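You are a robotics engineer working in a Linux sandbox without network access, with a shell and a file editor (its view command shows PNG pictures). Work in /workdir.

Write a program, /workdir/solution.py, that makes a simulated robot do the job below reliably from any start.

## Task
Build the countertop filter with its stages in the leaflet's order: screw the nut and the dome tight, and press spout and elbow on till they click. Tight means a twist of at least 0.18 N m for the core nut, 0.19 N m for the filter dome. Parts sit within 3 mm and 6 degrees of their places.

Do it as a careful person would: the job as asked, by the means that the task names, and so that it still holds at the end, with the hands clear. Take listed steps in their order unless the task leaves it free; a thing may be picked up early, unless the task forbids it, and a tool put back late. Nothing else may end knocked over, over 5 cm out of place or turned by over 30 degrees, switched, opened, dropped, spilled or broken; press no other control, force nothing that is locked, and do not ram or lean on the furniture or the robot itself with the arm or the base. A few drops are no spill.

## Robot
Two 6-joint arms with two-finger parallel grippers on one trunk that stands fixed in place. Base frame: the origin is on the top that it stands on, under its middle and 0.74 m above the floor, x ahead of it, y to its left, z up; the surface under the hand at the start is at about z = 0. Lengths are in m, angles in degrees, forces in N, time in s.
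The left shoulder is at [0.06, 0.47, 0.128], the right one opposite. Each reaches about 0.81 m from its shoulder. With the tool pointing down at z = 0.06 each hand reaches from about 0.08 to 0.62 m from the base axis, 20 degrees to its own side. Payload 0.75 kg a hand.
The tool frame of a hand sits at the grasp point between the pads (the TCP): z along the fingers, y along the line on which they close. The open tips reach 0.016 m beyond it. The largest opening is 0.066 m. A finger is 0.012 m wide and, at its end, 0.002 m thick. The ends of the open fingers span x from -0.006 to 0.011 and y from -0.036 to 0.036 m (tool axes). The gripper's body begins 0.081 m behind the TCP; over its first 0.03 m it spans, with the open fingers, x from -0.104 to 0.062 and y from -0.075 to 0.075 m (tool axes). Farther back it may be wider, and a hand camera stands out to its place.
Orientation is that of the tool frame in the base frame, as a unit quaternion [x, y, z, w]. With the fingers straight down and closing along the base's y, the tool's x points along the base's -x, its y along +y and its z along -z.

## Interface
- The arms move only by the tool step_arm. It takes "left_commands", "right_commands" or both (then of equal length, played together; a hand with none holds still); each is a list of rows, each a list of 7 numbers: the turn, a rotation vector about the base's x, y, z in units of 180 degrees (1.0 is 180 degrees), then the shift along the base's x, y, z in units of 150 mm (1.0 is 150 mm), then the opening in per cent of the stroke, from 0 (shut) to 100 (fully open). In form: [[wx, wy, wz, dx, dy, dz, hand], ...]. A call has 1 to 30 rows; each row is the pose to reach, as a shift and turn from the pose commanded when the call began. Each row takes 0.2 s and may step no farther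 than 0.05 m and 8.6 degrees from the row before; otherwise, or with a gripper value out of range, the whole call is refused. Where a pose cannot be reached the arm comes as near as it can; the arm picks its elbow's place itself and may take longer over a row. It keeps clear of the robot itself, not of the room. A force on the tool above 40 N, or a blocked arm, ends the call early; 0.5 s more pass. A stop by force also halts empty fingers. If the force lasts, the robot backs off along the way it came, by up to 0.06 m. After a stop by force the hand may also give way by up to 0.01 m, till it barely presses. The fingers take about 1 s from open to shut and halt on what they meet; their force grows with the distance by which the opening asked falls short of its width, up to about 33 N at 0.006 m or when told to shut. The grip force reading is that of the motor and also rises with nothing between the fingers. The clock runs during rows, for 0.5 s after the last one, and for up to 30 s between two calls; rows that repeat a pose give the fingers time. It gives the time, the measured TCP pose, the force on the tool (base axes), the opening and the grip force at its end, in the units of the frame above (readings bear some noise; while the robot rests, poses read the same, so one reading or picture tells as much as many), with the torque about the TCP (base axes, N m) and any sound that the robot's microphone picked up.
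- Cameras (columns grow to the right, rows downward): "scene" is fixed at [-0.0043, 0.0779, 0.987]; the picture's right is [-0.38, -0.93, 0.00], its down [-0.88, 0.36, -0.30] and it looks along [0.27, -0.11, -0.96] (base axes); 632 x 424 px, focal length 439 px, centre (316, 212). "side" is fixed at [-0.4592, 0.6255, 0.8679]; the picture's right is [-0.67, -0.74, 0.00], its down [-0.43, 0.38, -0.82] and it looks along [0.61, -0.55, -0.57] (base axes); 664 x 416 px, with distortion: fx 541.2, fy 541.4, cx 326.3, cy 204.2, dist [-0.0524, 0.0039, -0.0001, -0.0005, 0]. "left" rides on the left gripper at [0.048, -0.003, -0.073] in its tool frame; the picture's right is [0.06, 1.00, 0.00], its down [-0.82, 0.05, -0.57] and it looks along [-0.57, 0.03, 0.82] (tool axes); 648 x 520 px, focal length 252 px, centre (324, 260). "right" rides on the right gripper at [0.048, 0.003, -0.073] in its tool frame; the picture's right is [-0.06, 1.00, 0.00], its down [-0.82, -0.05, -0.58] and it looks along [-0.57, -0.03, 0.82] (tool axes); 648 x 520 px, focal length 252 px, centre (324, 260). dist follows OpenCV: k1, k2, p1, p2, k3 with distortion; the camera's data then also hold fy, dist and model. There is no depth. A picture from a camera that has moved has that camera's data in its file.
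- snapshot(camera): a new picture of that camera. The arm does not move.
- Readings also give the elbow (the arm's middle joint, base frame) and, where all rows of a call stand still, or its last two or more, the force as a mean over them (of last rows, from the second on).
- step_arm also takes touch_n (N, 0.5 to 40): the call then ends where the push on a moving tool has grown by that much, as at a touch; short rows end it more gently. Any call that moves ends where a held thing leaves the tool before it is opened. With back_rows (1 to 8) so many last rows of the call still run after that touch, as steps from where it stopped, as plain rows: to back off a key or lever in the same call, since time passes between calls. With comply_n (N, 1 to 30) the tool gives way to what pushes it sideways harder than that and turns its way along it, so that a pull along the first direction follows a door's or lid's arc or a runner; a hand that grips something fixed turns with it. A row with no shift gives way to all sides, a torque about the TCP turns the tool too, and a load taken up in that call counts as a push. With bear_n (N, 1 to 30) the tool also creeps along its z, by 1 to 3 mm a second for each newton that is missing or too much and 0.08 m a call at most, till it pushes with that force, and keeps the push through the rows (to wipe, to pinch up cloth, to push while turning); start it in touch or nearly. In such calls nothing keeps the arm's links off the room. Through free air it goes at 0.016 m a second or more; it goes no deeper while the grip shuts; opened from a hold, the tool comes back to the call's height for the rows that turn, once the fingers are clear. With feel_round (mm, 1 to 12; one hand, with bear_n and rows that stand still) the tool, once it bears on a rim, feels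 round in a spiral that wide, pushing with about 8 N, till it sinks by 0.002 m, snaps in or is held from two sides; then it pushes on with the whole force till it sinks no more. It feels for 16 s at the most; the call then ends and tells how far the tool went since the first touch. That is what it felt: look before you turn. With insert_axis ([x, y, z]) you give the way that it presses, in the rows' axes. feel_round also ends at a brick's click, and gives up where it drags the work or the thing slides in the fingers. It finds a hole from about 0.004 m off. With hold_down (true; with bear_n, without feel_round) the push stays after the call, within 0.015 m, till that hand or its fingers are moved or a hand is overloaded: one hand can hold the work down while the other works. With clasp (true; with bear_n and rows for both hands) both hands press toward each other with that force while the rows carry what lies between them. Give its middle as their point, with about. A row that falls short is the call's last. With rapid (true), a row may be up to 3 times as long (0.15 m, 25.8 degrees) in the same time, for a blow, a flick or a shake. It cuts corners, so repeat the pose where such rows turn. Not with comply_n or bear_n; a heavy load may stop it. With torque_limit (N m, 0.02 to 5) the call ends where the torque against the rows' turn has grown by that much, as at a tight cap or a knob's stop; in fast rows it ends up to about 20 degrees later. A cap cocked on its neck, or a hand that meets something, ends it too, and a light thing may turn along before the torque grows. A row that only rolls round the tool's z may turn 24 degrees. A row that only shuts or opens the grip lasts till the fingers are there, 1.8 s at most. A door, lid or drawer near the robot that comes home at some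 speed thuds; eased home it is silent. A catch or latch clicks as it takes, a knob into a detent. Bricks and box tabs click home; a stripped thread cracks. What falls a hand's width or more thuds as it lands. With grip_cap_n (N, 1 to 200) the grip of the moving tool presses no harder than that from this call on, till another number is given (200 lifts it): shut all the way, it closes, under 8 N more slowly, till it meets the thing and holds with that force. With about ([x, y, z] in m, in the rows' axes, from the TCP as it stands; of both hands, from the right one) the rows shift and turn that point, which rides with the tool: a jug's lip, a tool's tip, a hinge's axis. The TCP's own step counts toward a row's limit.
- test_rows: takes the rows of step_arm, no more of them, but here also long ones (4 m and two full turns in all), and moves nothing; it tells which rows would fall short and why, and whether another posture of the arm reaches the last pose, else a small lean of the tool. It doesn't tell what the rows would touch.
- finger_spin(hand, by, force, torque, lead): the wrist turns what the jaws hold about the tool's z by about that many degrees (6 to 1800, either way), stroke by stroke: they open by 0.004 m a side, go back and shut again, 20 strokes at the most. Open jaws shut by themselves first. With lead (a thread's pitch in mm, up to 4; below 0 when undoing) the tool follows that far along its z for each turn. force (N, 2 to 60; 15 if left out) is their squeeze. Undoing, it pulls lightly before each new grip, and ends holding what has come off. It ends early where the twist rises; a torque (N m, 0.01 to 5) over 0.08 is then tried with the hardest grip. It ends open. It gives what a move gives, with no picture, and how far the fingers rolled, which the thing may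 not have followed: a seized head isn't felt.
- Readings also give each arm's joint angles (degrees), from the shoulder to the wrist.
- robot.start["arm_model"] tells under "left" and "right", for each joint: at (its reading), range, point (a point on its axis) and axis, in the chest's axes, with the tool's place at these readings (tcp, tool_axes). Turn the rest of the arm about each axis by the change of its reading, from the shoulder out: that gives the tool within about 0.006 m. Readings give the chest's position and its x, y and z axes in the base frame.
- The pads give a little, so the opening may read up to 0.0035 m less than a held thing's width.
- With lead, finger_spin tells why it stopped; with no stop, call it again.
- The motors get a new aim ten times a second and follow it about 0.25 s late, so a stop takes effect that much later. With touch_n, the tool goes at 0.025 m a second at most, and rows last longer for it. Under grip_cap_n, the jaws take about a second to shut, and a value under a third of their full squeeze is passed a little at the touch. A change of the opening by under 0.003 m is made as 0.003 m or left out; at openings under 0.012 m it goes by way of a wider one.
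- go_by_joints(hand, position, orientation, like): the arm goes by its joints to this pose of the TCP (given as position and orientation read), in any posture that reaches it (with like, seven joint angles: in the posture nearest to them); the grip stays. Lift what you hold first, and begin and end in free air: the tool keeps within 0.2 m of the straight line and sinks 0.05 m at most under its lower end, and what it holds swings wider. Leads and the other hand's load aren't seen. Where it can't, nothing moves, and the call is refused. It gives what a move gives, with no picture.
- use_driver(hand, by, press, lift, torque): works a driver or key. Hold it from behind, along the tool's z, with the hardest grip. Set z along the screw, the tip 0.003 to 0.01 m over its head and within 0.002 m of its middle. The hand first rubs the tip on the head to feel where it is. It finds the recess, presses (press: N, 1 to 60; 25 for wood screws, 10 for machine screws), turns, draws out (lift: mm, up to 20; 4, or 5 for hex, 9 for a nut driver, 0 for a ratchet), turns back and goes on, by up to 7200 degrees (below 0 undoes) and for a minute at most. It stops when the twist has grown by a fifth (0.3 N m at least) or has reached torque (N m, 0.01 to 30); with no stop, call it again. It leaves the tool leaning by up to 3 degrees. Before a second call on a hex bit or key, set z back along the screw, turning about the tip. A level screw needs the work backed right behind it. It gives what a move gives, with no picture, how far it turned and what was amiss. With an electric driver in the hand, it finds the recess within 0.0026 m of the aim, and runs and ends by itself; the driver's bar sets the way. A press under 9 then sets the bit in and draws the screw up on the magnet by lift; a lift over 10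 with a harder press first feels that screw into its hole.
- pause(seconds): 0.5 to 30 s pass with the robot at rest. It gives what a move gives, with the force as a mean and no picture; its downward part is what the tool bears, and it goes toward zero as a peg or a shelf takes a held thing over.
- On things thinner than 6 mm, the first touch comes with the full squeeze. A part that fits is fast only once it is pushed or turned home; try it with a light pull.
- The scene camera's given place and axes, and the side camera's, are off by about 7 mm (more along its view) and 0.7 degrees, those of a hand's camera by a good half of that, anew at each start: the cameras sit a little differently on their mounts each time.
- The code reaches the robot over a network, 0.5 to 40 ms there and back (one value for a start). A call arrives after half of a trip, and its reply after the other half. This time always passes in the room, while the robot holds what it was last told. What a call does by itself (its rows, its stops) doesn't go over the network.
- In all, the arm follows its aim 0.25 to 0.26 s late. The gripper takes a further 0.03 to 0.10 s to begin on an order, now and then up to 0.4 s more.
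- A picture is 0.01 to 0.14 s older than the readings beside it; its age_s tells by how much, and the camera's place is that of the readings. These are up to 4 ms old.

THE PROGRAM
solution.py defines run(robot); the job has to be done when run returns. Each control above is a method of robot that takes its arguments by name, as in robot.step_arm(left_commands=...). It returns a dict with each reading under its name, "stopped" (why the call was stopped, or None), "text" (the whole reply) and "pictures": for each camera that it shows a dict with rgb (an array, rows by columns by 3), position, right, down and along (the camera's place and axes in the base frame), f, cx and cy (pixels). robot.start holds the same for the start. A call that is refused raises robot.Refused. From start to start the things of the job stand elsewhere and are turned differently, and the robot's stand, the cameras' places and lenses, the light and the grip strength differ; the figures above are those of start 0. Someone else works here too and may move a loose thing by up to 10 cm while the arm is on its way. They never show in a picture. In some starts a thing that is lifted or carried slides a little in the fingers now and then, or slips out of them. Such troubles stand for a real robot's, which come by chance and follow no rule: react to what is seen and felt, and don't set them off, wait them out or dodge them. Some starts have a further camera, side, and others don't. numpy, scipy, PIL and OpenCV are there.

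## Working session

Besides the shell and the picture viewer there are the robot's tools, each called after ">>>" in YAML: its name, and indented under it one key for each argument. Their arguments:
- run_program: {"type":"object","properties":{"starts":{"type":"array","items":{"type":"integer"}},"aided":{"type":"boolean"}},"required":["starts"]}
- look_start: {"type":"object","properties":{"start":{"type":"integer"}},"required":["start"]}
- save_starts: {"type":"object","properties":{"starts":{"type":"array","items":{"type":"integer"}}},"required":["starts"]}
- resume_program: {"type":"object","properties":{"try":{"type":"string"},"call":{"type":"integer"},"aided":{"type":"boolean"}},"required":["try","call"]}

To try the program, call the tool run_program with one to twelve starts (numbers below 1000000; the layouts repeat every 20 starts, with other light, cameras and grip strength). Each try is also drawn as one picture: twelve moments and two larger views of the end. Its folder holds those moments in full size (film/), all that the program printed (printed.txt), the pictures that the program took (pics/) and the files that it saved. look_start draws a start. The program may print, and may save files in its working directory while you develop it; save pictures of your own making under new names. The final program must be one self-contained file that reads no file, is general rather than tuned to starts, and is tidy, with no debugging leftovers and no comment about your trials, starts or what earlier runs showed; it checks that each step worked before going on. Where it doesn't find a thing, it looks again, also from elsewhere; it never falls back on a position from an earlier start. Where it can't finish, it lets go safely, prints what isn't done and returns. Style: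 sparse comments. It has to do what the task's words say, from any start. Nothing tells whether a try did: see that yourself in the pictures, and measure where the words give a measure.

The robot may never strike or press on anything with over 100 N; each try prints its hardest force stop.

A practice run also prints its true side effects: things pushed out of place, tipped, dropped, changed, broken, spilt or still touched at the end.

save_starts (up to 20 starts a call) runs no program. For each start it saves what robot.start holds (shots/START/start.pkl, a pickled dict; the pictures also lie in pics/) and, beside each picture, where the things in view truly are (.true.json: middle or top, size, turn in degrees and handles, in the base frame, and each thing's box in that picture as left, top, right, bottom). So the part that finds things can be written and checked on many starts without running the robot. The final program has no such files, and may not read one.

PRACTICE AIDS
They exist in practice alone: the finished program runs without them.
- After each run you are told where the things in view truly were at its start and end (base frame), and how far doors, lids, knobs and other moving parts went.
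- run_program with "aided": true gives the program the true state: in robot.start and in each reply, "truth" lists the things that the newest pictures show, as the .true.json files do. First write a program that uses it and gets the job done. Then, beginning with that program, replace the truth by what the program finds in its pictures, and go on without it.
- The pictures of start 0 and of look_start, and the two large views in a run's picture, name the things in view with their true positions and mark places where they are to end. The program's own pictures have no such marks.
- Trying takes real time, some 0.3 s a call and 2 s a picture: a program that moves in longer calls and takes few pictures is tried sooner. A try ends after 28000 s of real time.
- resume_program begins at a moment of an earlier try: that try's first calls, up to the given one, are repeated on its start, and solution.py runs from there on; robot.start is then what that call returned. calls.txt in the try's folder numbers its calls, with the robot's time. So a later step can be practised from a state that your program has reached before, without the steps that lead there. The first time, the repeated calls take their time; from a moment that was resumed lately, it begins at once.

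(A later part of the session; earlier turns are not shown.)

```bash
cd /workdir && sed -n 420,900p solution.py
```

```text
    blur = float(np.clip(np.round(size * view.focal / away), 1, 5))
    colour, scores = colour_match(view, shape, poses), np.zeros(len(poses))
    likely = colour >= 0.35 * colour.max()
    scores[likely] = edge_match(view, edges, poses[likely], blur) * colour[likely]
    return scores


def search(view, shape, guess, sigma, count):
    """Likely poses about a guess, by random sampling in rounds that narrow down."""
    random = np.random.default_rng(0)
    changes, likely = np.zeros((1, 6)), []
    for scale, size in ((1, 0.002), (0.4, 0.0013), (0.15, 0.0007)):
        trials = changes[random.integers(len(changes), size=count)] + scale * random.normal(size=(count, 6))
        trials = np.r_[changes, trials]
        scores = match(view, shape, nudge(guess, trials * sigma), size) * np.exp(-0.01 * (trials ** 2).sum(1))
        changes = trials[np.argsort(-scores)[:8]]
        likely = [*changes[:1 if likely else 3], *likely]
    return nudge(guess, np.array(likely) * sigma)


def nearest_edges(view, pixels, normals, width):
    """Offsets along the normals to the most likely edges, and those edges' contrast."""
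    steps = np.arange(-width - 1.5, width + 1.6, 0.5)
    profile = 0
    for aside in (-1, 0, 1):
        grid = pixels[:, None] + steps[:, None] * normals[:, None] + aside * normals[:, None, ::-1] * [1, -1]
        profile += cv2.remap(view.image, grid.astype(np.float32), None, cv2.INTER_CUBIC,
                             borderMode=cv2.BORDER_REPLICATE) / 3
    slope = np.linalg.norm(profile[:, 2:] - profile[:, :-2], axis=2) / (profile.mean((1, 2))[:, None] + 25)
    before, here, after, steps = slope[:, :-2], slope[:, 1:-1], slope[:, 2:], steps[2:-2]
    merit = ((here >= before) & (here > after)) * np.sqrt(here) * np.exp(-0.5 * (steps / width) ** 2)
    best = np.arange(len(pixels)), merit.argmax(1)
    bend = np.minimum(before[best] - 2 * here[best] + after[best], -1e-9)
    offsets = steps[best[1]] + np.clip(0.25 * (before[best] - after[best]) / bend, -0.5, 0.5)
    return offsets, here[best] * (merit[best] > 0)


FEW_EDGES = 40


class Fit:
    """A pose drawn onto the edges in a picture; quality is the share of edges that were found."""

    def __init__(self, view, shape, start, sigma, prior):
        self.pose, self.quality, self.colour, self.count = start, 0.0, 0.0, 0
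        for width in (5, 3, 2, 2):
            if not (measured := self.measure(view, shape, width)):
                return
            slopes, offsets, weights = measured
            slopes, change = slopes * sigma, np.zeros(6)
            for k in range(6):
                scale = max(0.4, 0.5 * width * 0.7 ** k)
                robust = weights / (1 + ((offsets - slopes @ change) / scale) ** 2) ** 2 / 0.36
                normal = slopes.T @ (slopes * robust[:, None]) + np.eye(6)
                change = np.linalg.solve(normal, slopes.T @ (robust * offsets) + gap(self.pose, prior) / sigma)
            self.pose = nudge(self.pose, change * sigma)
        self.count = max(len(offsets), FEW_EDGES)
        self.quality = np.sum((np.abs(offsets - slopes @ change) < 1.0) & (weights > 0.08)) / self.count
        self.information = normal / np.outer(sigma, sigma)
        self.colour = colour_match(view, shape, self.pose[None])[0]

    def measure(self, view, shape, width):
        local = inverse(view.place) @ self.pose
        points, across, seen = outline(shape.edges, local)
        pixels = view.pixels(points)
        seen &= view.free[view.index(pixels)]
        seen[seen] = ~hidden(transform(inverse(local), points[seen]), inverse(local)[:3, 3], shape.solids)
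        if not seen.any():
            return None
        points, across = points[seen], across[seen]
        offsets, contrast = nearest_edges(view, pixels[seen], unit(across[:, :2]), width)
        gain = view.focal / points[:, 2] / np.linalg.norm(across[:, :2], axis=1)
        pull = rotate(view.place, across * gain[:, None])
        arms = transform(view.place, points) - self.pose[:3, 3]
        fine = 1 / np.hypot(1, 1.5 * shape.roughness * gain)
        return np.c_[np.cross(arms, pull), pull] * fine[:, None], offsets * fine, np.clip(contrast / 0.12, 0, 1) ** 2


def best_of(fits):
    return max(fits, key=lambda fit: fit.quality)


def refine(view, shape, guess, sigma, count=1500, slack=1):
    starts = [*search(view, shape, guess, sigma, count), guess]
    return best_of(Fit(view, shape, start, slack * sigma, guess) for start in starts)


def locate(view, shape, guess, near, far, slack=1):
    """The fit near a guess or, if that is poor and there is a clearly better one, farther from it."""
    fit = refine(view, shape, guess, near, 1500, slack)
    if fit.quality < 0.7:
        other = refine(view, shape, guess, far, 8000, slack)
        if other.quality > max(fit.quality + 0.1, 0.7 * (fit.quality > 0.45)):
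            return other
    return fit


def in_any_light(view, find):
    """The fits that find() gives; while all are poor, also those for a warmer, cooler or darker picture."""
    known, fits = view.cast, []
    for cast in ORIGIN, WARM, -WARM, DARK, 2 * WARM, -2 * WARM:
        view.cast = known + cast
        fits += find()
        if any(fit.quality > 0.6 for fit in fits):
            break
    view.cast = known
    return fits


def scan(view, shape, low, high, height, yaws, step, keep=1):
    """The best upright poses, well apart, of a thing that stands in this rectangle."""
    xs, ys = np.meshgrid(np.arange(low[0], high[0], step), np.arange(low[1], high[1], step))
    places = np.c_[xs.ravel(), ys.ravel(), np.full(xs.size, height)]
    middle = shape.edges[:, :3].mean(0)[2] * Z
    places = places[view.free[view.index(view.project(places + middle))]]
    if not len(places):
        return []
    poses = np.concatenate([upright(places, yaw) for yaw in yaws])
    if shape.spots:
        colour = np.concatenate([colour_match(view, shape, c) for c in np.array_split(poses, 1 + len(poses) // 20000)])
        poses = poses[np.argsort(-colour)[:20000]]
    scores = match(view, shape, poses, step / 2, 110)
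    found = []
    while len(found) < keep and scores.max() > 0:
        best = poses[scores.argmax()]
        found.append(best)
        scores[np.linalg.norm(poses[:, :3, 3] - best[:3, 3], axis=1) < 0.02] = 0
    return found


FULL_OPENING = 0.066
CAMERA = np.array([0.0478, 0, -0.0727])

# A wall may stand this close beside the right arm, whose elbow swings back towards it.
WALL = -0.56

# Corners of a finger as its camera sees them: both sides of the tip, the inner and the outer root.
FINGER = np.array([[0.0087, 0.0004, 0.017], [-0.0011, 0.0, 0.0157],
                   [-0.0229, 0.006, -0.0438], [0.0162, 0.0186, -0.0219]])


def finger_corners(opening):
    return [(FINGER + opening / 2 * Y) * [1, side, 1] for side in (1, -1)]


def fingers_shape(opening):
    shape = Shape()
    for a, b, c, d in finger_corners(opening):
        for start, end, count, low, high in ((a, b, 6, 0.2, 0.8), (b, c, 20, 0.05, 0.95), (d, a, 16, 0.25, 0.95)):
            shape.edge(start + np.linspace(low, high, count)[:, None] * (end - start), unit(end - start))
    return shape


def block(low, high, step=0.012):
    axes = [np.linspace(a, b, int((b - a) / step) + 2) for a, b in zip(low, high)]
    points = np.stack(np.meshgrid(*axes), -1).reshape(-1, 3)
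    return points[((points == low) | (points == high)).any(1)]


HAND_BODY = np.concatenate([
    block((-0.025, -0.075, -0.095), (0.025, 0.075, -0.07)),
    block((-0.035, -0.04, -0.24), (0.035, 0.04, -0.095), 0.02),
    block((-0.11, -0.027, -0.145), (-0.035, 0.027, -0.096)),
    block((0.04, -0.02, -0.105), (0.068, 0.02, -0.066))])


def hand_points(opening):
    """Points on the hand's surface in the tool frame, for keeping clear of things."""
    tip = np.array([[-0.003, 0, 0.016], [0.008, 0, 0.016], [-0.003, 0.002, 0.016], [0.008, 0.002, 0.016]])
    root = np.array([[-0.025, 0.004, -0.045], [0.025, 0.004, -0.045], [-0.022, 0.022, -0.045], [0.022, 0.022, -0.045]])
    finger = np.concatenate([*np.linspace(tip, root, 7), root - 0.015 * Z]) + opening / 2 * Y
    finger = np.r_[finger, (finger[::2] + finger[1::2])[6:] / 2]
    return np.r_[HAND_BODY, finger, finger * [1, -1, 1]]


class Arm:
    """One arm. Its poses are true ones: the readings, corrected by what its camera has shown."""

    JOINTS = [0, 1, 3, 4, 5, 6]
    SLACK = np.array([0.3, 0.65, 0.3, 0.1, 0.05, 0.15])
    STIFFNESS = np.array([4, 4, 4.5, 1.7, 1.7, 1.0])
    SAG = np.array([0, 7.5, 5, 0, 0, 0])

    def __init__(self, robot, side):
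        self.robot, self.side = robot, side
        start = robot.start
        model, chest = start['arm_model'][side], np.array(start['chest position'])
        self.at, self.limits, self.points, axes = (
            np.array(model[key])[self.JOINTS] for key in ('at', 'range', 'point', 'axis'))
        self.points, self.axes = self.points + chest, unit(axes)
        self.shoulder = self.points[1]
        self.home = frame(model['tcp'] + chest, Rotation.from_matrix(np.transpose(model['tool_axes'])).as_matrix())
        self.zero, self.offset, self.origin = np.zeros(6), np.zeros(3), np.zeros(3)
        self.calibrated, self.cast = False, ORIGIN
        self.lead, self.strain, self.push, self.clicked = np.zeros(6), np.zeros(6), 0.0, False
        self.opening, self.axis, self.touch = FULL_OPENING, -Z, None
        self.read(start)
        hand = np.sign(self.shoulder[1])
        self.given_mount = upright(CAMERA - 0.0029 * hand * Y, 176.6 * hand) @ turned(Y, 35.1) @ turned(Z, -90)
        self.mount = self.given_mount

    def chain(self, joints):
        """The tool's pose as it would be read, and a point and the direction of each joint's axis."""
        turns = rotation(self.axes * np.radians(joints - self.at)[..., None])
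        links = frame(self.points - (turns @ self.points[..., None])[..., 0], turns)
        frames = np.stack(list(itertools.accumulate(np.moveaxis(links, -3, 0), np.matmul)), -3)
        points = transform(frames, self.points[:, None])[..., 0, :]
        return frames[..., -1, :, :] @ self.home, points, rotate(frames, self.axes[:, None])[..., 0, :]

    def unchain(self, pose, joints):
        joints = joints + np.zeros(pose.shape[:-2] + (6,))
        for _ in range(20):
            reached, points, axes = self.chain(joints)
            error = gap(reached, pose)
            if np.abs(error).max() < 1e-5:
                break
            slopes = np.concatenate([axes, np.cross(axes, reached[..., None, :3, 3] - points)], -1)
            step = np.linalg.solve(slopes @ np.swapaxes(slopes, -1, -2) + 1e-6 * np.eye(6), slopes @ error[..., None])
            step = np.degrees(step[..., 0])
            joints = joints + step / np.maximum(1, np.abs(step).max(-1, keepdims=True) / 25)
        return joints, np.abs(error).max(-1) < 1e-4

    def tool_at(self, joints):
        return frame(self.origin) @ self.chain(joints + self.zero)[0] @ frame(self.offset)

    @property
    def tool(self):
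        return self.tool_at(self.joints)

    def solve(self, tool, seed=None):
        """Joint angles for tool poses, and the degrees left to the nearest limit (below 0: out of reach)."""
        if seed is None:
            swing = heading(tool[..., :3, 3] - 0.2 * tool[..., :3, 2] - self.shoulder)
            swing = swing - heading(self.points[4] - self.shoulder)
            roll = heading(tool[..., :3, 1]) - heading(self.home[:3, 1]) - swing
            seed = np.zeros(swing.shape + (6,)) + [0, 10, 80, 0, 70, 0]
            for joint, turn in ((0, swing), (5, roll)):
                seed[..., joint] = wrap(self.at[joint] + turn * np.sign(self.axes[joint, 2]))
        joints, found = self.unchain(frame(-self.origin) @ tool @ frame(-self.offset), seed + self.zero)
        joints = wrap(joints - self.zero)
        room = np.minimum(joints - self.limits[:, 0], self.limits[:, 1] - joints).min(-1)
        return joints, np.where(found, np.min([room, 400 * self.elbow_room(joints), joints[..., 4] - 8], axis=0), -90)

    def forearm(self, joints):
        """Points from the elbow to the wrist."""
        points = self.chain(joints)[1]
        return np.linspace(points[..., 2, :], points[..., 4, :], 12, axis=-2)

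    def elbow_room(self, joints):
        """How far the arm keeps from the wall and the trunk."""
        forearm = self.forearm(joints)
        return np.minimum(forearm[..., 0, 1] - WALL, np.linalg.norm(forearm[..., :2], axis=-1).min(-1)) - 0.055

    def read(self, reply):
        side = self.side
        self.reading = frame(reply[side + '_position'], Rotation.from_quat(reply[side + '_orientation']).as_matrix())
        self.joints = self.unchain(self.reading, np.array(reply[side + '_joint angles'])[self.JOINTS])[0]
        self.width = reply[side + '_opening']
        return self.listen(reply)

    def listen(self, reply):
        heard = [line for line in reply['text'].splitlines() if line.startswith('heard')]
        self.clicked |= any('snap' in line or 'click' in line for line in heard)
        return reply

    def ask(self, control, **arguments):
        try:
            return self.read(control(**arguments))
        except self.robot.Refused as refusal:
            raise Trouble(f'a move was refused: {refusal}')

    def call(self, rows, **options):
        commands = np.c_[rows[:, :3] / np.pi, rows[:, 3:] / 0.15, np.full(len(rows), 100 * self.opening / FULL_OPENING)]
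        reply = self.ask(self.robot.step_arm, **{self.side + '_commands': commands.tolist()}, **options)
        self.axis = rotation(rows[-1, :3]) @ self.axis
        if 'now the measured one' in reply['text']:
            self.axis, self.lead = self.reading[:3, 2], self.SAG * self.give(self.joints)
            self.strain, self.push = np.zeros(6), 0.0
        return reply

    def give(self, joints):
        """Degrees that the joints give for each newton with which the tool pushes down."""
        pose, points, axes = self.chain(joints)
        return -np.cross(axes, pose[..., None, :3, 3] - points)[..., 2] / self.STIFFNESS

    def aim(self, joints):
        """The pose that has to be commanded for these joint angles, as the arm sags under its weight."""
        return self.chain(joints - self.SAG * self.give(joints))[0]

    def follow(self, path, push=None, rest=1, **options):
        """Moves through these joint angles, leading each joint by its friction. Returns why it stopped, if so.

        With push, the joints are also led by what they give under that force, and how far they
        are held back tells the force with which the tool then pushes down.
        """
        for part in np.array_split(path, 1 + (len(path) - 1) // 29):
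            before, held, lead, commands = self.joints, self.joints, self.lead, []
            for joints, share in zip(part, np.linspace(0, 1, len(part) + 1)[1:]):
                way = np.sign(joints - held) * (np.abs(joints - held) > np.where((joints - held) * lead > 0, 0.02, 0.1))
                lead = np.where(way != 0, way * np.maximum(way * lead, self.SLACK), lead)
                held = np.where(way != 0, joints, held)
                commands.append(held + lead + (1 - share) * self.strain + share * (push or 0) * self.give(held))
            origin = self.aim(before + self.lead + self.strain)
            reply = self.call(gap(origin, self.aim(np.array(commands + commands[-1:] * rest))), **options)
            if stopped := reply['stopped'] or next((key for key in reply if 'out of reach' in key), None):
                self.strain, self.push = np.zeros(6), 0.0
                return stopped
            self.lead, give = np.clip(lead, -self.SLACK, self.SLACK), self.give(self.joints)
            self.strain = commands[-1] - self.lead - self.joints
            self.push = (self.strain * self.STIFFNESS) @ give / ((give * self.STIFFNESS) @ give)
            if push is None or self.push < 2.5:
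                stuck = np.abs(self.joints - before) < 0.08
                self.lead = self.lead + stuck * np.clip(self.strain, -self.SLACK, self.SLACK)
                self.strain, self.push = np.zeros(6), 0.0
        return None

    def straight(self, tool, step=0.02, **options):
        change = gap(self.tool, tool)
        count = 2 + int(max(np.linalg.norm(change[3:]) / step, np.linalg.norm(change[:3]) / 0.08,
                            abs(self.push - (options.get('push') or 0)) / 4))
        path, room = self.solve(nudge(self.tool, np.linspace(0, change, count + 1)[1:]), self.joints)
        if room.min() < -3:
            raise Trouble(f'the {self.side} arm cannot reach that far')
        return self.follow(path, **options)

    def swing_path(self, start, goal):
        probes = self.tool_at(np.linspace(start, goal, 9))
        change = np.linalg.norm(gap(probes[:-1], probes[1:]).reshape(-1, 2, 3), axis=2).max(0) * 8
        return np.linspace(start, goal, 2 + int(max(change[0] / 0.115, change[1] / 0.032)))[1:]

    def settle(self, tool, aside=0.0008, height=0.003, turn=0.6):
        """Corrects what is out of tolerance and leaves the rest, as each reversal of a joint stirs up new errors."""
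        for _ in range(6):
            error = gap(self.tool, tool)
            wrong = [np.degrees(np.linalg.norm(error[:3])) > turn, np.linalg.norm(error[3:5]) > aside,
                     abs(error[5]) > height]
            if not any(wrong):
                break
            self.move(nudge(self.tool, error * np.repeat(wrong, (3, 2, 1))), 0.012, rest=0)

    def move(self, tool, step=0.02, **options):
        if stopped := self.straight(tool, step, **options):
            raise Trouble(f'the {self.side} arm was stopped: {stopped}')

    def lower(self, tool, most, step=0.008, near=0.003):
        """Lowers the tool straight down to a pose, or till it is held up near it, and returns the height left.

        Where it is held up sooner, it pushes harder step by step, with up to so many newtons.
        It also stops at a click, and where the fingers slip.
        """
        before, stride, stalls, clicked, width = np.inf, 0, 0, self.clicked, self.width
        for _ in range(60):
            left = self.tool[2, 3] - tool[2, 3]
            stalls = stalls + 1 if before - left < 0.4 * stride else 0
            if not stalls:
                self.touch = self.tool
            stuck = stalls and (left < near or self.push > most - 1.5)
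            if left < 0.0008 or stuck or self.clicked > clicked or self.width < width - 0.001:
                break
            give, push = self.give(self.joints), self.push
            spare = max(min(most + 4, 34) - push, 2) if push else 34
            stride = min(step, left, spare * np.radians((give * self.STIFFNESS) @ give) / 2)
            if stalls > (push == 0):
                stride, push = min(left, 0.0015), push + 4
            before = left
            if self.straight(raised(tool, left - stride), max(stride / 2.5, 0.002), push=min(push, most), rest=0):
                return self.tool[2, 3] - tool[2, 3]
        return left

    def ease(self):
        """Takes the push off what the tool bears on."""
        self.move(self.tool, push=0, rest=0)

    def relax(self):
        """Takes the lead off the joints, so that they don't creep on while the hand rolls."""
        change = gap(self.aim(self.joints + self.lead + self.strain), self.aim(self.joints))
        self.lead, self.strain, self.push = np.zeros(6), np.zeros(6), 0.0
        self.call(np.outer([0.5, 1], change))

    def grip(self, opening, force=200):
        self.opening = opening
        self.call(np.zeros((1, 6)), grip_cap_n=force)

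    @property
    def spin(self):
        """The last joint's angle, counted clockwise as seen from behind the hand."""
        return self.joints[5] * np.sign(self.axes[5] @ self.home[:3, 2])

    def roll(self, to, step=23, **options):
        """Turns the last joint alone to this spin. Returns why it stopped, if so."""
        by = to - self.spin
        turns = np.radians(np.linspace(0, by, 2 + int(abs(by) / step))[1:])
        return self.call(np.outer(turns, np.r_[self.axis, ORIGIN]), **options)['stopped']

    def look(self):
        view = View(self.listen(self.robot.snapshot(camera=self.side))['pictures'][self.side], self.cast)
        self.joints = self.unchain(view.place @ inverse(self.given_mount), self.joints)[0]
        view.joints, view.place = self.joints, self.mount
        view.bare = view.free.copy()
        for corners in finger_corners(self.width):
            side = np.sign(corners[3, 1]) * Y
            view.cover(np.r_[corners, corners[2:] + 0.03 * side - 0.02 * Z, corners[2:] - 0.03 * Z])
        view.place = self.tool @ self.mount
        return view

    def find_mount(self):
        """Measures where the camera sits on the hand, from the open fingers."""
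        view = self.look()
        view.place, view.free = np.eye(4), view.bare
        guess, shape = inverse(self.given_mount), fingers_shape(self.width)
        fit = refine(view, shape, guess, spread(0.3, (3, 4, 7)), 6000)
        if fit.quality > 0.8:
            self.mount = inverse(fit.pose)
        return fit.quality > 0.8

    def calibrate(self, sightings, place):
        """Finds the joints' zero errors from sightings of the filter base at this place; returns the base's pose."""
        joints = np.array([view.joints for view, _ in sightings])
        seen = np.array([inverse(view.place) @ fit.pose for view, fit in sightings])
        weights = np.array([np.linalg.inv(np.linalg.cholesky(
            4 * np.linalg.inv(fit.information) + np.diag(spread(0.12, 0.4) ** 2))) for _, fit in sightings])
        prior = np.array([0.5, 0.8, 0.8, 2, 2, 2.5, 0.0015, 0.0015, 0.0015, 0.02, 0.02])

        def misfit(x):
            self.zero, self.offset, self.origin = np.split(np.r_[x[:-1] * prior, 0], (6, 9))
            errors = gap(self.tool_at(joints) @ self.mount @ seen, upright(place, x[-1]))
            return np.r_[(weights @ errors[..., None]).ravel(), x[:-1]]

        x = least_squares(misfit, np.r_[0 * prior, heading(sightings[0][1].pose[:, 0])], loss='soft_l1').x
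        misfits = np.linalg.norm(misfit(x)[:-len(prior)].reshape(-1, 6), axis=1)
        return upright(place, x[-1]), misfits


class Part:
    """A part of the filter, in a frame at the middle of its underside.

    seat: its place on the base. bulk: cylinders that enclose it. width: between the fingers.
    grasps: tool poses in its frame, by lean and yaw. entry: the top of what it goes over.
    rests: the height at which it lies on the tray. top: what shows of it once it is on.
    pitch: that of its thread. turning: the hand's height on it for screwing.
    tube: a frame with z along the tube by which it is held.
    """

    def __init__(self, name, shape, seat, bulk, width, grasps, entry=STUD_TOP, rests=0.004, squeeze=20,
                 top=None, pitch=0.0, turning=0.0, tube=np.eye(4)):
        self.name, self.shape, self.seat, self.bulk, self.width = name, shape, frame(seat), bulk, width
        self.grasps, self.penalty = grasps, np.zeros(grasps.shape[:-2])
        self.entry, self.rests, self.squeeze = entry, rests, squeeze
        self.top, self.pitch, self.turning, self.tube = top or shape, pitch, turning, tube
        self.round, self.level = not seat[:2].any(), seat[2]
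        self.points = np.concatenate([centre + radius * spokes(unit(b - a), 8) for a, b, radius in bulk
                                      for centre in np.linspace(a, b, 2 + int(np.linalg.norm(b - a) / 0.02))])
        self.height = self.points[:, 2].max()

    def allow(self, grasps, penalty):
        """Adds grasps for when the best ones are out of reach."""
        self.grasps, self.penalty = np.r_[self.grasps, grasps], np.r_[self.penalty, np.full(grasps.shape[:-2], penalty)]
        return self


# In the tool frame: the middle of the pads, and the fingers' lowest corner when the hand leans.
PAD, TIP = np.array([0.0025, 0, 0.009]), np.array([0.008, 0, 0.016])
ALL_ROUND = np.arange(0, 360, 10.0)


def grasps(hold, leans, yaws=ALL_ROUND, pad=PAD):
    return pointing(hold, np.array(yaws, float), np.array(leans, float)[:, None]) @ frame(-pad)


def disc(name, shape, radius, height, level, hold, leans, other_leans, pad=PAD, **more):
    part = Part(name, shape, level * Z, [(ORIGIN, height * Z, radius)], 2 * radius,
                grasps(hold * Z, leans, pad=pad), **more)
    return part.allow(grasps(hold * Z, other_leans, pad=pad), 2.0)


SEAL = disc('core seal', washer_shape('red', 0.01885, 0.004), 0.01885, 0.004, BOSS_TOP, 0.0035, [38], [48],
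            rests=0.012, squeeze=200)
STAGES = [disc(f'{name} stage', stage_shape(colour), 0.022, 0.02, BOSS_TOP + 0.004 + 0.02 * k, 0.013, [35], [20, 50])
          for k, (name, colour) in enumerate([('sediment', 'white'), ('alloy', 'gold'), ('carbon', 'black'),
                                              ('mineral', 'pink'), ('stone', 'green')])]
PLATE = disc('pressure plate', washer_shape('grey', 0.0208, 0.008), 0.0208, 0.008, BOSS_TOP + 0.104,
```

View /workdir/runs/048_start303/film.png

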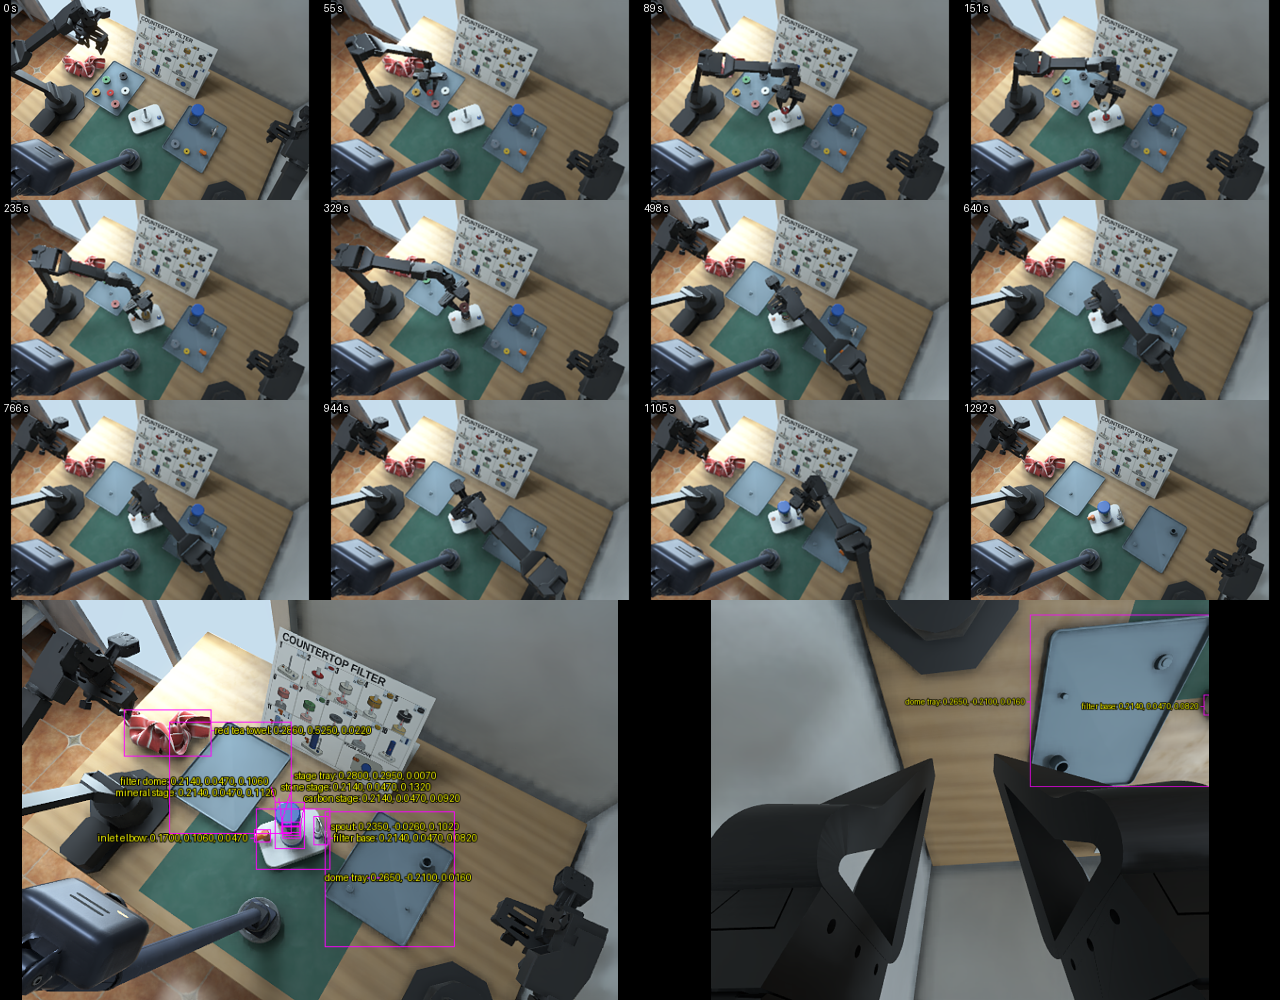

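```bash
cd /workdir && sed -n 900,1360p solution.py
```

```text
PLATE = disc('pressure plate', washer_shape('grey', 0.0208, 0.008), 0.0208, 0.008, BOSS_TOP + 0.104,
             0.0085, [0, 10], [25, 40], rests=0.012)
NUT = disc('core nut', nut_shape(), 0.0142, 0.014, BOSS_TOP + 0.112, 0.0105, [0], [20, 35], pad=PAD * Z,
           pitch=0.00125, turning=0.021)
DOME = disc('filter dome', dome_shape(), 0.029, 0.163, SLAB_TOP, 0.152, [15, 20, 25, 30, 35], [5, 45],
            top=cap_shape(), pitch=0.003, turning=0.1665)
DOME_CAP = [(0.14 * Z, 0.163 * Z, 0.029)]


HOOK = hook_shape()


def spout_grasps(tools, gap_wanted):
    """Those that keep the hand clear of the hook, and the hook out of the camera's view of the sleeve."""
    tools = tools.reshape(-1, 4, 4)
    hand = transform(tools, np.r_[hand_points(0.012), hand_points(0.03)])
    sight = np.linspace(transform(tools, CAMERA), 0.02 * Z, 40, axis=1)
    return tools[(distance(hand, HOOK.solids) > gap_wanted) & (distance(sight, HOOK.solids) > 0.004)]


# Just clear of the sleeve: fingertips that rub on it turn the spout, but it stops them if the tube slips.
BY_FOOT = spout_grasps(grasps(0.0395 * Z, [35, 40, 45, 50, 60], pad=TIP), 0.009)
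SPOUT = Part('spout', foot_shape().add(HOOK), OUTLET + COLLAR_TOP * Z,
             [(ORIGIN, 0.034 * Z, 0.01), *foot_shape().add(HOOK).solids], 0.0094, BY_FOOT, NIPPLE_TOP,
             squeeze=200, top=foot_shape())
SPOUT.allow(spout_grasps(grasps(0.06 * Z, [30, 40, 50]), 0.006), 1.5)
SPOUT.allow(spout_grasps(grasps(0.08 * Z, [40, 50]), 0.004), 2.0)
SPOUT.allow(grasps(0.108 * Z, range(-10, 41, 10), [-90])[:, 0], 5.0)

# Held by its branch, the elbow can be reached in more ways, but it tips when pushed hard.
BRANCH = 0.024 * Z
BY_SLEEVE = grasps(BRANCH - 0.002 * X, [-50, -40, -35, -30, 40, 45, 50, 60], [0, 180]).reshape(-1, 4, 4)
BY_BRANCH = np.array([frame(BRANCH - 0.02 * X) @ turned(X, roll) @ grasps(ORIGIN, range(-40, 41, 10), [0, 180])
                      for roll in range(-45, 46, 15)]).reshape(-1, 4, 4)
ELBOW = Part('inlet elbow', elbow_shape(), INLET + COLLAR_TOP * Z,
             [(ORIGIN, 0.034 * Z, 0.01), (BRANCH, BRANCH - 0.028 * X, 0.01)], 0.0196, BY_SLEEVE, NIPPLE_TOP,
             squeeze=200, tube=frame(BRANCH) @ turned(Y, 90))
ELBOW.allow(BY_BRANCH, 1.5)
ON_TOP = grasps(0.034 * Z, [15, 20, 25, 35], pad=TIP)
PARTS = [SEAL, *STAGES, PLATE, NUT, DOME, SPOUT, ELBOW]

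BASE, SOCKET, SOCKETED = base_shape(), socket_shape(0.06), socket_shape(0.11).add(HOOK)
UPPER_SPOUT = Shape().add(HOOK).bar(np.arange(0.04, 0.11, 0.004)[:, None] * Z, 0.0046)
BASE_BULK = [(x * X, x * X + SLAB_TOP * Z, 0.06) for x in (-0.035, 0, 0.035)] + [
    (ORIGIN, BOSS_TOP * Z, 0.025), (ORIGIN, STUD_TOP * Z, 0.006),
    (OUTLET, OUTLET + NIPPLE_TOP * Z, 0.008), (INLET, INLET + NIPPLE_TOP * Z, 0.008)]
TRUNK = [(ORIGIN, 0.05 * Z, 0.05), (ORIGIN, Z, 0.03)]
PEDESTAL = [(ORIGIN, 0.2 * Z, 0.115)]


BACK_OFF = 0.045


def levelled(pose):
    return upright(pose[:3, 3], heading(pose[:, 0]))


def mask(view, solids):
    for a, b, radius in solids:
        view.cover(np.concatenate([end + radius * spokes(unit(b - a), 16) for end in (a, b)]))


class Bench:
    """What is where on the table, and how the arms get about among it.

    places: the loose parts' poses. mounted: those of the parts on the base, in its frame.
    built: the parts that are finished. grasp: the held part's pose in the tool frame; taken: as it was before the
    fine corrections, which would add up where the picture tells little. far: the x at which the leaflet begins.
    shunned: tool poses that have not worked out. cast: the scene camera's colour cast.
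    """

    def __init__(self, robot):
        self.robot = robot
        self.arms = {side: Arm(robot, side) for side in ('left', 'right')}
        self.base, self.places, self.mounted, self.built = None, {}, {}, []
        self.held, self.grasp, self.taken, self.taken_from, self.firm = None, None, None, None, False
        self.fixtures = TRUNK + [solid for arm in self.arms.values()
                                 for solid in placed(PEDESTAL, frame(arm.shoulder * FLAT))]
        self.far, self.shunned, self.cast = 0.45, [], ORIGIN

    def where(self, part):
        return self.base @ self.mounted[part] if part in self.mounted else self.places[part]

    def obstacles(self, without=None):
        solids = list(self.fixtures)
        if self.base is not None:
            solids += placed(BASE_BULK, self.base)
        for part in (*self.places, *self.mounted):
            if part is not without:
                solids += placed(part.bulk, self.where(part))
        return solids

    def clearance(self, tools, points, without=None):
        """How far points on the hand keep from things, the table, the wall and the leaflet that leans behind."""
        points = transform(tools, points)
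        height = points[..., 2]
        behind = np.maximum(self.far + 0.4 * height - points[..., 0], height - 0.28)
        room = np.min([behind, height, points[..., 1] - WALL], axis=0)
        return np.minimum(distance(points, self.obstacles(without)), room.min(-1))

    def forearm_room(self, arm, joints):
        things = distance(arm.forearm(joints), self.obstacles()[len(self.fixtures):]) - 0.055
        return np.minimum(things, arm.elbow_room(joints) + 0.005)

    def cost(self, arm, tools, opening=FULL_OPENING, without=None, lift=0.0):
        """How awkward tool poses are; with lift, also coming down to them from so high and backing off again."""
        joints, room = arm.solve(tools)
        poses = [tools]
        if lift:
            poses += [raised(tools, lift), tools @ frame(-min(BACK_OFF, lift) * Z)]
            room = np.min([room] + [arm.solve(pose, joints)[1] for pose in poses[1:]], axis=0)
        cost = np.abs(joints[..., 3]) / 60 + np.abs(joints[..., 5]) / 200 + np.maximum(25 - room, 0) / 10
        for pose in self.shunned:
            apart = np.linalg.norm(gap(tools, pose).reshape(*cost.shape, 2, 3), axis=-1)
            cost += 3 * (apart < (0.35, 0.08)).all(-1)
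        cost[(room < 2) | (self.forearm_room(arm, joints) < 0.005)] = np.inf
        for pose, wanted in zip(poses, (0.012, 0.025, 0.02)) if (room >= 2).any() else ():
            clear = self.clearance(pose[room >= 2], hand_points(opening), without)
            cost[room >= 2] += 100 * np.maximum(wanted - clear, 0) + 1000 * np.maximum(-clear, 0)
        return cost

    def ways(self, arm, tool):
        """Paths that rise, swing over and go down to a pose."""
        start = arm.tool
        low, high = sorted((start[2, 3], tool[2, 3]))
        levels = low + np.arange(0, 0.28, 0.03)
        if self.held:
            levels = levels[np.argsort(abs(levels - high))]
        for level, slant in itertools.product(levels, (0, 1)):
            legs = []
            for end, seed in ((start, arm.joints), (tool, None)):
                rise = max(level - end[2, 3], 0) * (Z - slant * end[:3, 2] * FLAT / max(-end[2, 2], 0.5))
                shifts = np.linspace(ORIGIN, rise, 2 + int(np.linalg.norm(rise) / 0.03))
                legs.append(arm.solve(frame(shifts) @ end, seed))
            (up, room_up), (down, room_down) = legs
            if min(room_up.min(), room_down.min()) > min(room_up[0], 0) - 0.5:
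                path = np.r_[up[1:], arm.swing_path(up[-1], down[-1]), down[-2::-1]]
                yield path[np.r_[np.abs(np.diff(path, axis=0)).max(1) > 1e-3, True]]

    def detour(self, arm, tool, margin, most):
        """A path round things, found by growing a tree of random moves from either end."""
        def free(a, b):
            return margin(np.linspace(a, b, 2 * len(arm.swing_path(a, b)) + 2)[1:], most) > 0

        random, trees = np.random.default_rng(len(self.shunned)), ([[arm.joints]], [[arm.solve(tool)[0]]])
        for k in range(500 if most > 0.02 else 2000):
            own, other = trees[k % 2], trees[1 - k % 2]
            branch = own[int(len(own) * random.random() ** 0.5)]
            change = random.normal(size=6) * spread(14, 60) * random.uniform(0.2, 1)
            joints, room = arm.solve(nudge(arm.tool_at(branch[-1]), change), branch[-1])
            if room > 1 and joints[2] > min(branch[-1][2], 20) and free(branch[-1], joints):
                own.append(branch + [joints])
                nearest = other[random.integers(len(other))]
                if free(joints, nearest[-1]):
                    corners = (own[-1] + nearest[::-1])[::-1 if k % 2 else 1]
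                    break
        else:
            return None
        path, here = [], 0
        while here < len(corners) - 1:
            farther = range(len(corners) - 1, here + 1, -1)
            there = next((k for k in farther if free(corners[here], corners[k])), here + 1)
            path += [*arm.swing_path(corners[here], corners[there]), corners[there]]
            here = there

    def travel(self, arm, tool):
        """Goes to a pose by a way that keeps the arm and what it holds clear of things."""
        points = hand_points(max(arm.width, arm.opening))
        if self.held:
            points = np.r_[points, transform(self.grasp, self.held.points)]
        ends = np.array([arm.tool, tool])
        at_ends, cramped = self.clearance(ends, points), min(self.forearm_room(arm, arm.joints) - 0.002, 0)

        def margin(path, most=0.025):
            tools = arm.tool_at(path)
            away = np.linalg.norm(tools[:, None, :3, 3] - ends[:, :3, 3], axis=2)
            wanted = np.minimum(most, (at_ends - 0.004 + 0.15 * away).min(1))
            return min((self.clearance(tools, points) - wanted).min(), self.forearm_room(arm, path).min() - cramped)

        path = next((path for path in self.ways(arm, tool) if margin(path) > 0), None)
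        for most in (0.025, 0.012):
            if path is None:
                path = self.detour(arm, tool, margin, most)
        if stopped := 'no clear way' if path is None else arm.follow(path):
            self.shunned.append(tool)
            raise Trouble(f'the {arm.side} arm did not get there: {stopped}')

    def park(self, arm):
        tool = pointing(arm.shoulder + [0.14, -0.01 * np.sign(arm.shoulder[1]), 0.16], 0, 0)
        if np.linalg.norm(gap(arm.tool, tool)[3:]) > 0.03:
            self.travel(arm, tool)

    def look_at(self, arm, target, side, lean, reach, roll=0, past=()):
        """Takes a picture of a target from about so many degrees to the side, and past these cylinders."""
        aside, steeper = np.mgrid[-60:61:15, 0:31:10].reshape(2, -1)
        tools = pointing(ORIGIN, heading(target - arm.shoulder) + side + aside, lean - steeper) @ turned(Z, roll)
        sight = arm.mount[:3, 3] + reach * rotate(arm.mount, unit(np.array([0, -0.42, 1])))
        tools = frame(target - rotate(tools, sight)) @ tools
        cost = self.cost(arm, tools) + np.abs(aside) / 30 + steeper / 15
        if past:
            lines = np.linspace(transform(tools, CAMERA), target - 0.06 * Z, 30, axis=1)
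            cost += 100 * np.maximum(0.025 - distance(lines, past), 0)
        if cost.min() > 10:
            raise Trouble(f'the {arm.side} arm finds no place to look from')
        self.travel(arm, tools[cost.argmin()])
        return arm.look()


def squared(tube):
    """A tube lies true between the pads, however it was taken."""
    axis = tube[:3, 2]
    tube = frame(PAD, rotation(np.cross(axis, unit(axis * (X + Z))))) @ frame(-PAD) @ tube
    return frame(-transform(tube, (PAD - tube[:3, 3]) @ tube[:3, 2] * Z)[1] * Y) @ tube


TABLE = np.array([[0.08, -0.55], [0.55, 0.55]])

# The ways in which the spout may be turned and lean while it is loose.
LEANS = np.concatenate([1.5 * ring * spokes(Z, max(6 * ring, 1)) for ring in range(4)])
STANCES = (turned(Z, np.arange(0, 360, 2.0))[:, None] @ turned(LEANS, 1.0)).reshape(-1, 4, 4)


def fit_spout(seen, shape, stances):
    """The pose that fits all views best, and its lead over others in which the hook points elsewhere."""
    results = []
    for stance in stances:
        fits = [Fit(view, shape, foot @ stance, spread((1, 1, 2), 1), foot @ stance) for view, foot in seen]
        hooks = [Fit(view, HOOK, fit.pose, spread(0.05, 0.05), fit.pose) for (view, _), fit in zip(seen, fits)]
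        whole, hook = (np.mean([fit.quality * fit.count for fit in some]) for some in (fits, hooks))
        yaws = wrap(heading(np.array([fit.pose[:, 0] for fit in fits])) - heading(fits[-1].pose[:, 0]))
        merit = whole / 165 + hook / len(HOOK.edges) / 2 - yaws.std() / 50
        results.append((merit, hook / len(HOOK.edges), fits[-1].pose @ turned(Z, yaws.mean())))
    merit, hook, pose = max(results, key=lambda result: result[0])[:3]
    rival = max((other[0] for other in results if angle(other[2][:3, 0], pose[:3, 0]) > 3.5), default=0)
    return pose if hook > 0.55 else None, merit - rival


class Scene(Bench):
    """Finds things in the pictures."""

    def assembly(self):
        shape = Shape().add(BASE)
        for part in self.built:
            shape.add(part.shape, part.seat)
        return shape

    def find_base(self, view):
        """Looks near where it was, and then all over the table."""
        def fitted(guesses):
            return [refine(view, self.assembly(), guess, spread((0.1, 0.1, 4), (3, 3, 0.1))) for guess in guesses]

        fits = []
        if self.base is not None:
            centre, yaws = self.base[:2, 3], heading(self.base[:, 0]) + np.arange(-60, 61, 10)
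            fits = fitted([self.base, *(pose for shape in (BASE, self.assembly())
                                        for pose in scan(view, shape, centre - 0.13, centre + 0.13, 0, yaws, 0.005))])
        if all(fit.quality < 0.6 for fit in fits):
            found = in_any_light(view, lambda: fitted(scan(view, BASE, *TABLE, 0, ALL_ROUND, 0.005, 3)))
            fits += [fit for fit in found if self.base is None or fit.quality > 0.6]
        if not fits:
            raise Trouble('the base is not to be seen')
        self.base = levelled(best_of(fits).pose)
        if best_of(fits).quality > 0.6 and not self.built:
            view.cast = self.cast = view.cast_on(self.base)

    def survey(self):
        """Finds the base and the loose parts with the scene camera."""
        for arm in self.arms.values():
            self.park(arm)
        view = View(self.robot.snapshot(camera='scene')['pictures']['scene'], self.cast)
        self.find_base(view)
        mask(view, placed(BASE_BULK, self.base))
        for part in self.mounted:
            mask(view, placed(part.bulk, self.where(part)))
        for part in (DOME, *STAGES, ELBOW, SEAL, NUT, PLATE):
            if part not in self.mounted and part is not self.held:
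                yaws = [0] if part.round else np.arange(0, 360, 45)
                for pose in scan(view, part.shape, *TABLE, part.rests, yaws, 0.003):
                    self.places[part] = pose
                    mask(view, placed(part.bulk, pose))
        if not any(arm.calibrated for arm in self.arms.values()):
            self.far = max(pose[0, 3] for pose in self.places.values()) + 0.07

    def calibrate(self, arm):
        arm.opening = FULL_OPENING
        arm.find_mount()
        shape, place, sightings = self.assembly(), self.base[:3, 3], []
        for side, lean, reach, roll in ((0, 15, 0.31, 0), (0, 15, 0.29, 60), (0, 15, 0.29, -60), (45, 30, 0.26, 20),
                                        (-45, 30, 0.26, -20), (0, 45, 0.22, 0), (0, 25, 0.25, 0)):
            try:
                view = self.look_at(arm, place + 0.03 * Z, side, lean, reach, roll)
            except Trouble as trouble:
                continue
            rough = spread((3, 3, 5), (20, 20, 8)) if len(sightings) < 3 else spread(1.2, 5)
            fit = best_of(in_any_light(view, lambda: [refine(view, shape, self.base, rough, 4000, 3)]))
            if fit.quality > 0.5:
                sightings.append((view, fit))
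                self.base, misfits = arm.calibrate(sightings, place)
                arm.cast = np.median([view.cast_on(fit.pose) for view, fit in sightings], axis=0)
        if len(sightings) < 4 or misfits.max() > 16:
            raise Trouble(f'the {arm.side} camera does not show the base where it should be')
        arm.calibrated = True

    def see_base(self, view, level=0.0):
        """Measures the base, so that its axis is truest at this height."""
        near, far = spread((0.3, 0.3, 1.5), (3, 3, 1)), spread((0.3, 0.3, 12), (8, 8, 1))
        fit = locate(view, self.assembly(), self.base, near, far)
        if fit.quality < 0.42:
            raise Trouble('the base is not where it was')
        self.base = raised(levelled(fit.pose @ frame(level * Z)), -level)

    def see_held(self, arm, view):
        """Measures how the part sits in the fingers, and leaves it out of the picture, but for the dome's glass."""
        part, place, masked = self.held, view.place, view.free
        if part.round:
            pad, shape, grasp = frame(PAD), part.shape, self.grasp
            near, far = spread(3, 2), spread(12, 5)
        else:
            shape, grasp = part.top, self.taken
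            pad = frame(PAD) @ turned(Y, heading((grasp @ part.tube)[[2, 0], 2]))
            roll, slide = (0.01, 3) if part is SPOUT else (0.5 if self.firm else 2.5, 1.2)
            near, far = spread((0.4, 2, roll), (0.8, 0.3, slide)), spread((0.4, 10, 2 * roll), (2.5, 0.3, 2.7 * slide))
        view.free = masked if part is SPOUT else view.bare
        view.place, shape = inverse(pad) @ arm.mount, Shape(shape.roughness).add(shape, inverse(pad) @ grasp)
        fit = locate(view, shape, np.eye(4), near, far, 2 if part.round else 1)
        if fit.quality < 0.45:
            raise Trouble(f'the {part.name} is not to be seen in the hand')
        self.grasp = pad @ fit.pose @ inverse(pad) @ grasp
        if np.abs(gap(np.eye(4), fit.pose) / near).max() > 4:
            self.taken = self.grasp
        view.place, view.free = place, masked
        mask(view, placed(DOME_CAP if part is DOME else part.bulk, arm.tool @ self.grasp))

    def see_seated(self, view, part, least=0.5):
        """Measures the base, and the part on it; returns how far that is above its seat."""
        whole = view.free.copy()
        mask(view, placed(part.bulk, self.where(part)))
        self.see_base(view)
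        view.free, guess = whole, self.where(part)
        if part.round:
            guess = raised(self.base @ part.seat, self.mounted[part][2, 3] - part.level)
        tilt, yaw = 0.02 if part.pitch else 5 if part is SEAL else 1.5, 4 if part is ELBOW else 0.01
        if part is SPOUT:
            fit, least = refine(view, part.top, guess, spread((1.5, 1.5, 0.01), (0.7, 0.7, 1.2))), least - 0.1
        else:
            near = spread((tilt, tilt, yaw), (1.5, 1.5, 3))
            fit = locate(view, part.top, guess, near, 3 * near)
        off = gap(self.base @ part.seat, fit.pose)
        shown = fit.quality >= least and fit.quality * fit.colour > 0.055
        if not shown or np.linalg.norm(off[3:5]) > 0.008 or off[5] < -0.006:
            raise Trouble(f'the {part.name} is not to be seen on the base')
        self.mounted[part] = inverse(self.base) @ fit.pose
        return off[5]

    def seek(self, arm, part):
        """Looks, from several sides, whether a part that has left the hand is on its seat or over it."""
        heights = np.arange(0, part.entry + 0.002 - part.level, 0.002)[:, None] * Z
        self.mounted.pop(part, None)
        for side in (0, 50, -50):
            try:
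                middle = transform(self.base @ part.seat, part.height / 2 * Z)
                view = self.look_at(arm, middle, side, 25, 0.27 + part.height / 4)
                poses = frame(heights) @ part.seat
                self.mounted[part] = poses[match(view, part.top, self.base @ poses, 0.002).argmax()]
                self.see_seated(view, part, 0.6)
                self.places.pop(part, None)
                return
            except Trouble as trouble:
                self.mounted.pop(part, None)

    def spot(self, view, part, reach):
        """Looks for a loose part within reach of where it was. Returns whether it is there."""
        centre, yaws = self.places[part][:2, 3], [0] if part.round else np.arange(0, 360, 15)
        for pose in scan(view, part.shape, centre - reach, centre + reach, part.rests, yaws, 0.003, 2):
            fit = refine(view, part.shape, pose, spread((0.5, 0.5, 0.01 if part.round else 8), (3, 3, 2)))
            if fit.quality > 0.5 and fit.colour > (0.08 if part in (NUT, ELBOW) else 0.25):
                self.places[part] = levelled(fit.pose)
                return True
        return False

    def spot_foot(self, view, foot):
        """Where the spout's foot is: on the base, or in a socket near this place."""
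        if SPOUT in self.mounted:
            self.see_base(view)
            return transform(self.base, SPOUT.seat[:3, 3] + 0.001 * Z)
        for pose in scan(view, SOCKET, foot[:2] - 0.16, foot[:2] + 0.16, SPOUT.rests, [0], 0.003, 3):
            if (fit := refine(view, SOCKET, pose, spread((0.3, 0.3, 0.01), (3, 3, 1)))).quality > 0.6:
                return fit.pose[:3, 3]
        raise Trouble('the spout is not to be seen')

    def see_spout(self, arm):
        """Looks from several sides, till the pictures together leave no doubt about the way the hook points.

        The spout is too thin for the scene camera. Loose, it stands among the parts that go on last.
        """
        if SPOUT in (*self.places, *self.mounted):
            foot = self.where(SPOUT)[:3, 3]
        else:
            near = [pose for part, pose in self.places.items() if part in (PLATE, NUT, DOME, ELBOW)]
            foot = np.mean(near or [self.taken_from], axis=0)[:3, 3]
        dome = placed(DOME.bulk, self.where(DOME)) if DOME in (*self.places, *self.mounted) else ()
        shape = SPOUT.shape if SPOUT in self.mounted else SOCKETED
        seen, scores, pose = [], 0, None
        for side, lean in ((-20, 25), (20, 25), (-50, 30), (50, 30), (0, 10), (0, 40)):
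            try:
                view = self.look_at(arm, foot + 0.11 * Z, side, lean, 0.26, past=dome)
                foot = self.spot_foot(view, foot)
            except Trouble as trouble:
                continue
            seen.append((view, frame(foot)))
            scores += match(view, UPPER_SPOUT, frame(foot) @ STANCES, 0.002, 120)
            if len(seen) > 1:
                pose, lead = fit_spout(seen, shape, STANCES[np.argsort(-scores)[:30]])
                if pose is not None and lead > (0.2 if SPOUT in self.mounted else 0.12) - 0.03 * len(seen):
                    break
        if pose is None:
            raise Trouble('the spout is not to be seen')
        if SPOUT in self.mounted:
            self.mounted[SPOUT] = inverse(self.base) @ pose
        else:
            self.places[SPOUT] = pose

    def inspect(self, arm, part):
        """Looks over the part and its neighbours before the hand goes down among them."""
        if part not in self.places:
            raise Trouble(f'the {part.name} is not to be seen')
        arm.opening = FULL_OPENING
        target = self.places[part][:3, 3]
        view = self.look_at(arm, target + part.height / 3 * Z, 0, 15, 0.27 + part.height / 4)
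        for other, pose in list(self.places.items()):
            shown = view.free[view.index(view.project(pose[:3, 3] + other.height / 3 * Z))]
            if other is not SPOUT and (other is part or shown and np.linalg.norm(pose[:3, 3] - target) < 0.2):
                if not (self.spot(view, other, 0.018) or self.spot(view, other, 0.13)) and other is part:
                    self.shunned.append(arm.tool)
                    raise Trouble(f'the {part.name} is not where it was')


SHOULDER = 0.148

# Where the arm cannot put a plug on the right way round, it may put it on turned by so much, at this cost.
ASKEW, ASKEW_COST = np.array([0, 20, -20, 40, -40]), np.array([0, 4, 4, 5, 5])

# Where a seat may truly be, about the place at which it is seen.
SPOTS = 0.0005 * np.mgrid[-7:8, -7:8, 0:1].reshape(3, -1).T


def bell(offsets, width):
    return np.exp(-0.5 * (offsets ** 2).sum(-1) / width ** 2)


class Handling(Scene):
    """Takes parts up and brings them to the base."""

    def cost_at_seat(self, arm, part, holds):
        return self.cost(arm, self.base @ part.seat @ holds, part.width + 0.01, part, part.entry + 0.015 - part.level)

    def plan(self, arm, part):
        """The grasp that suits both the part's place and its seat."""
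        holds = part.grasps
        if self.places[part][2, 3] < 0.008:
```

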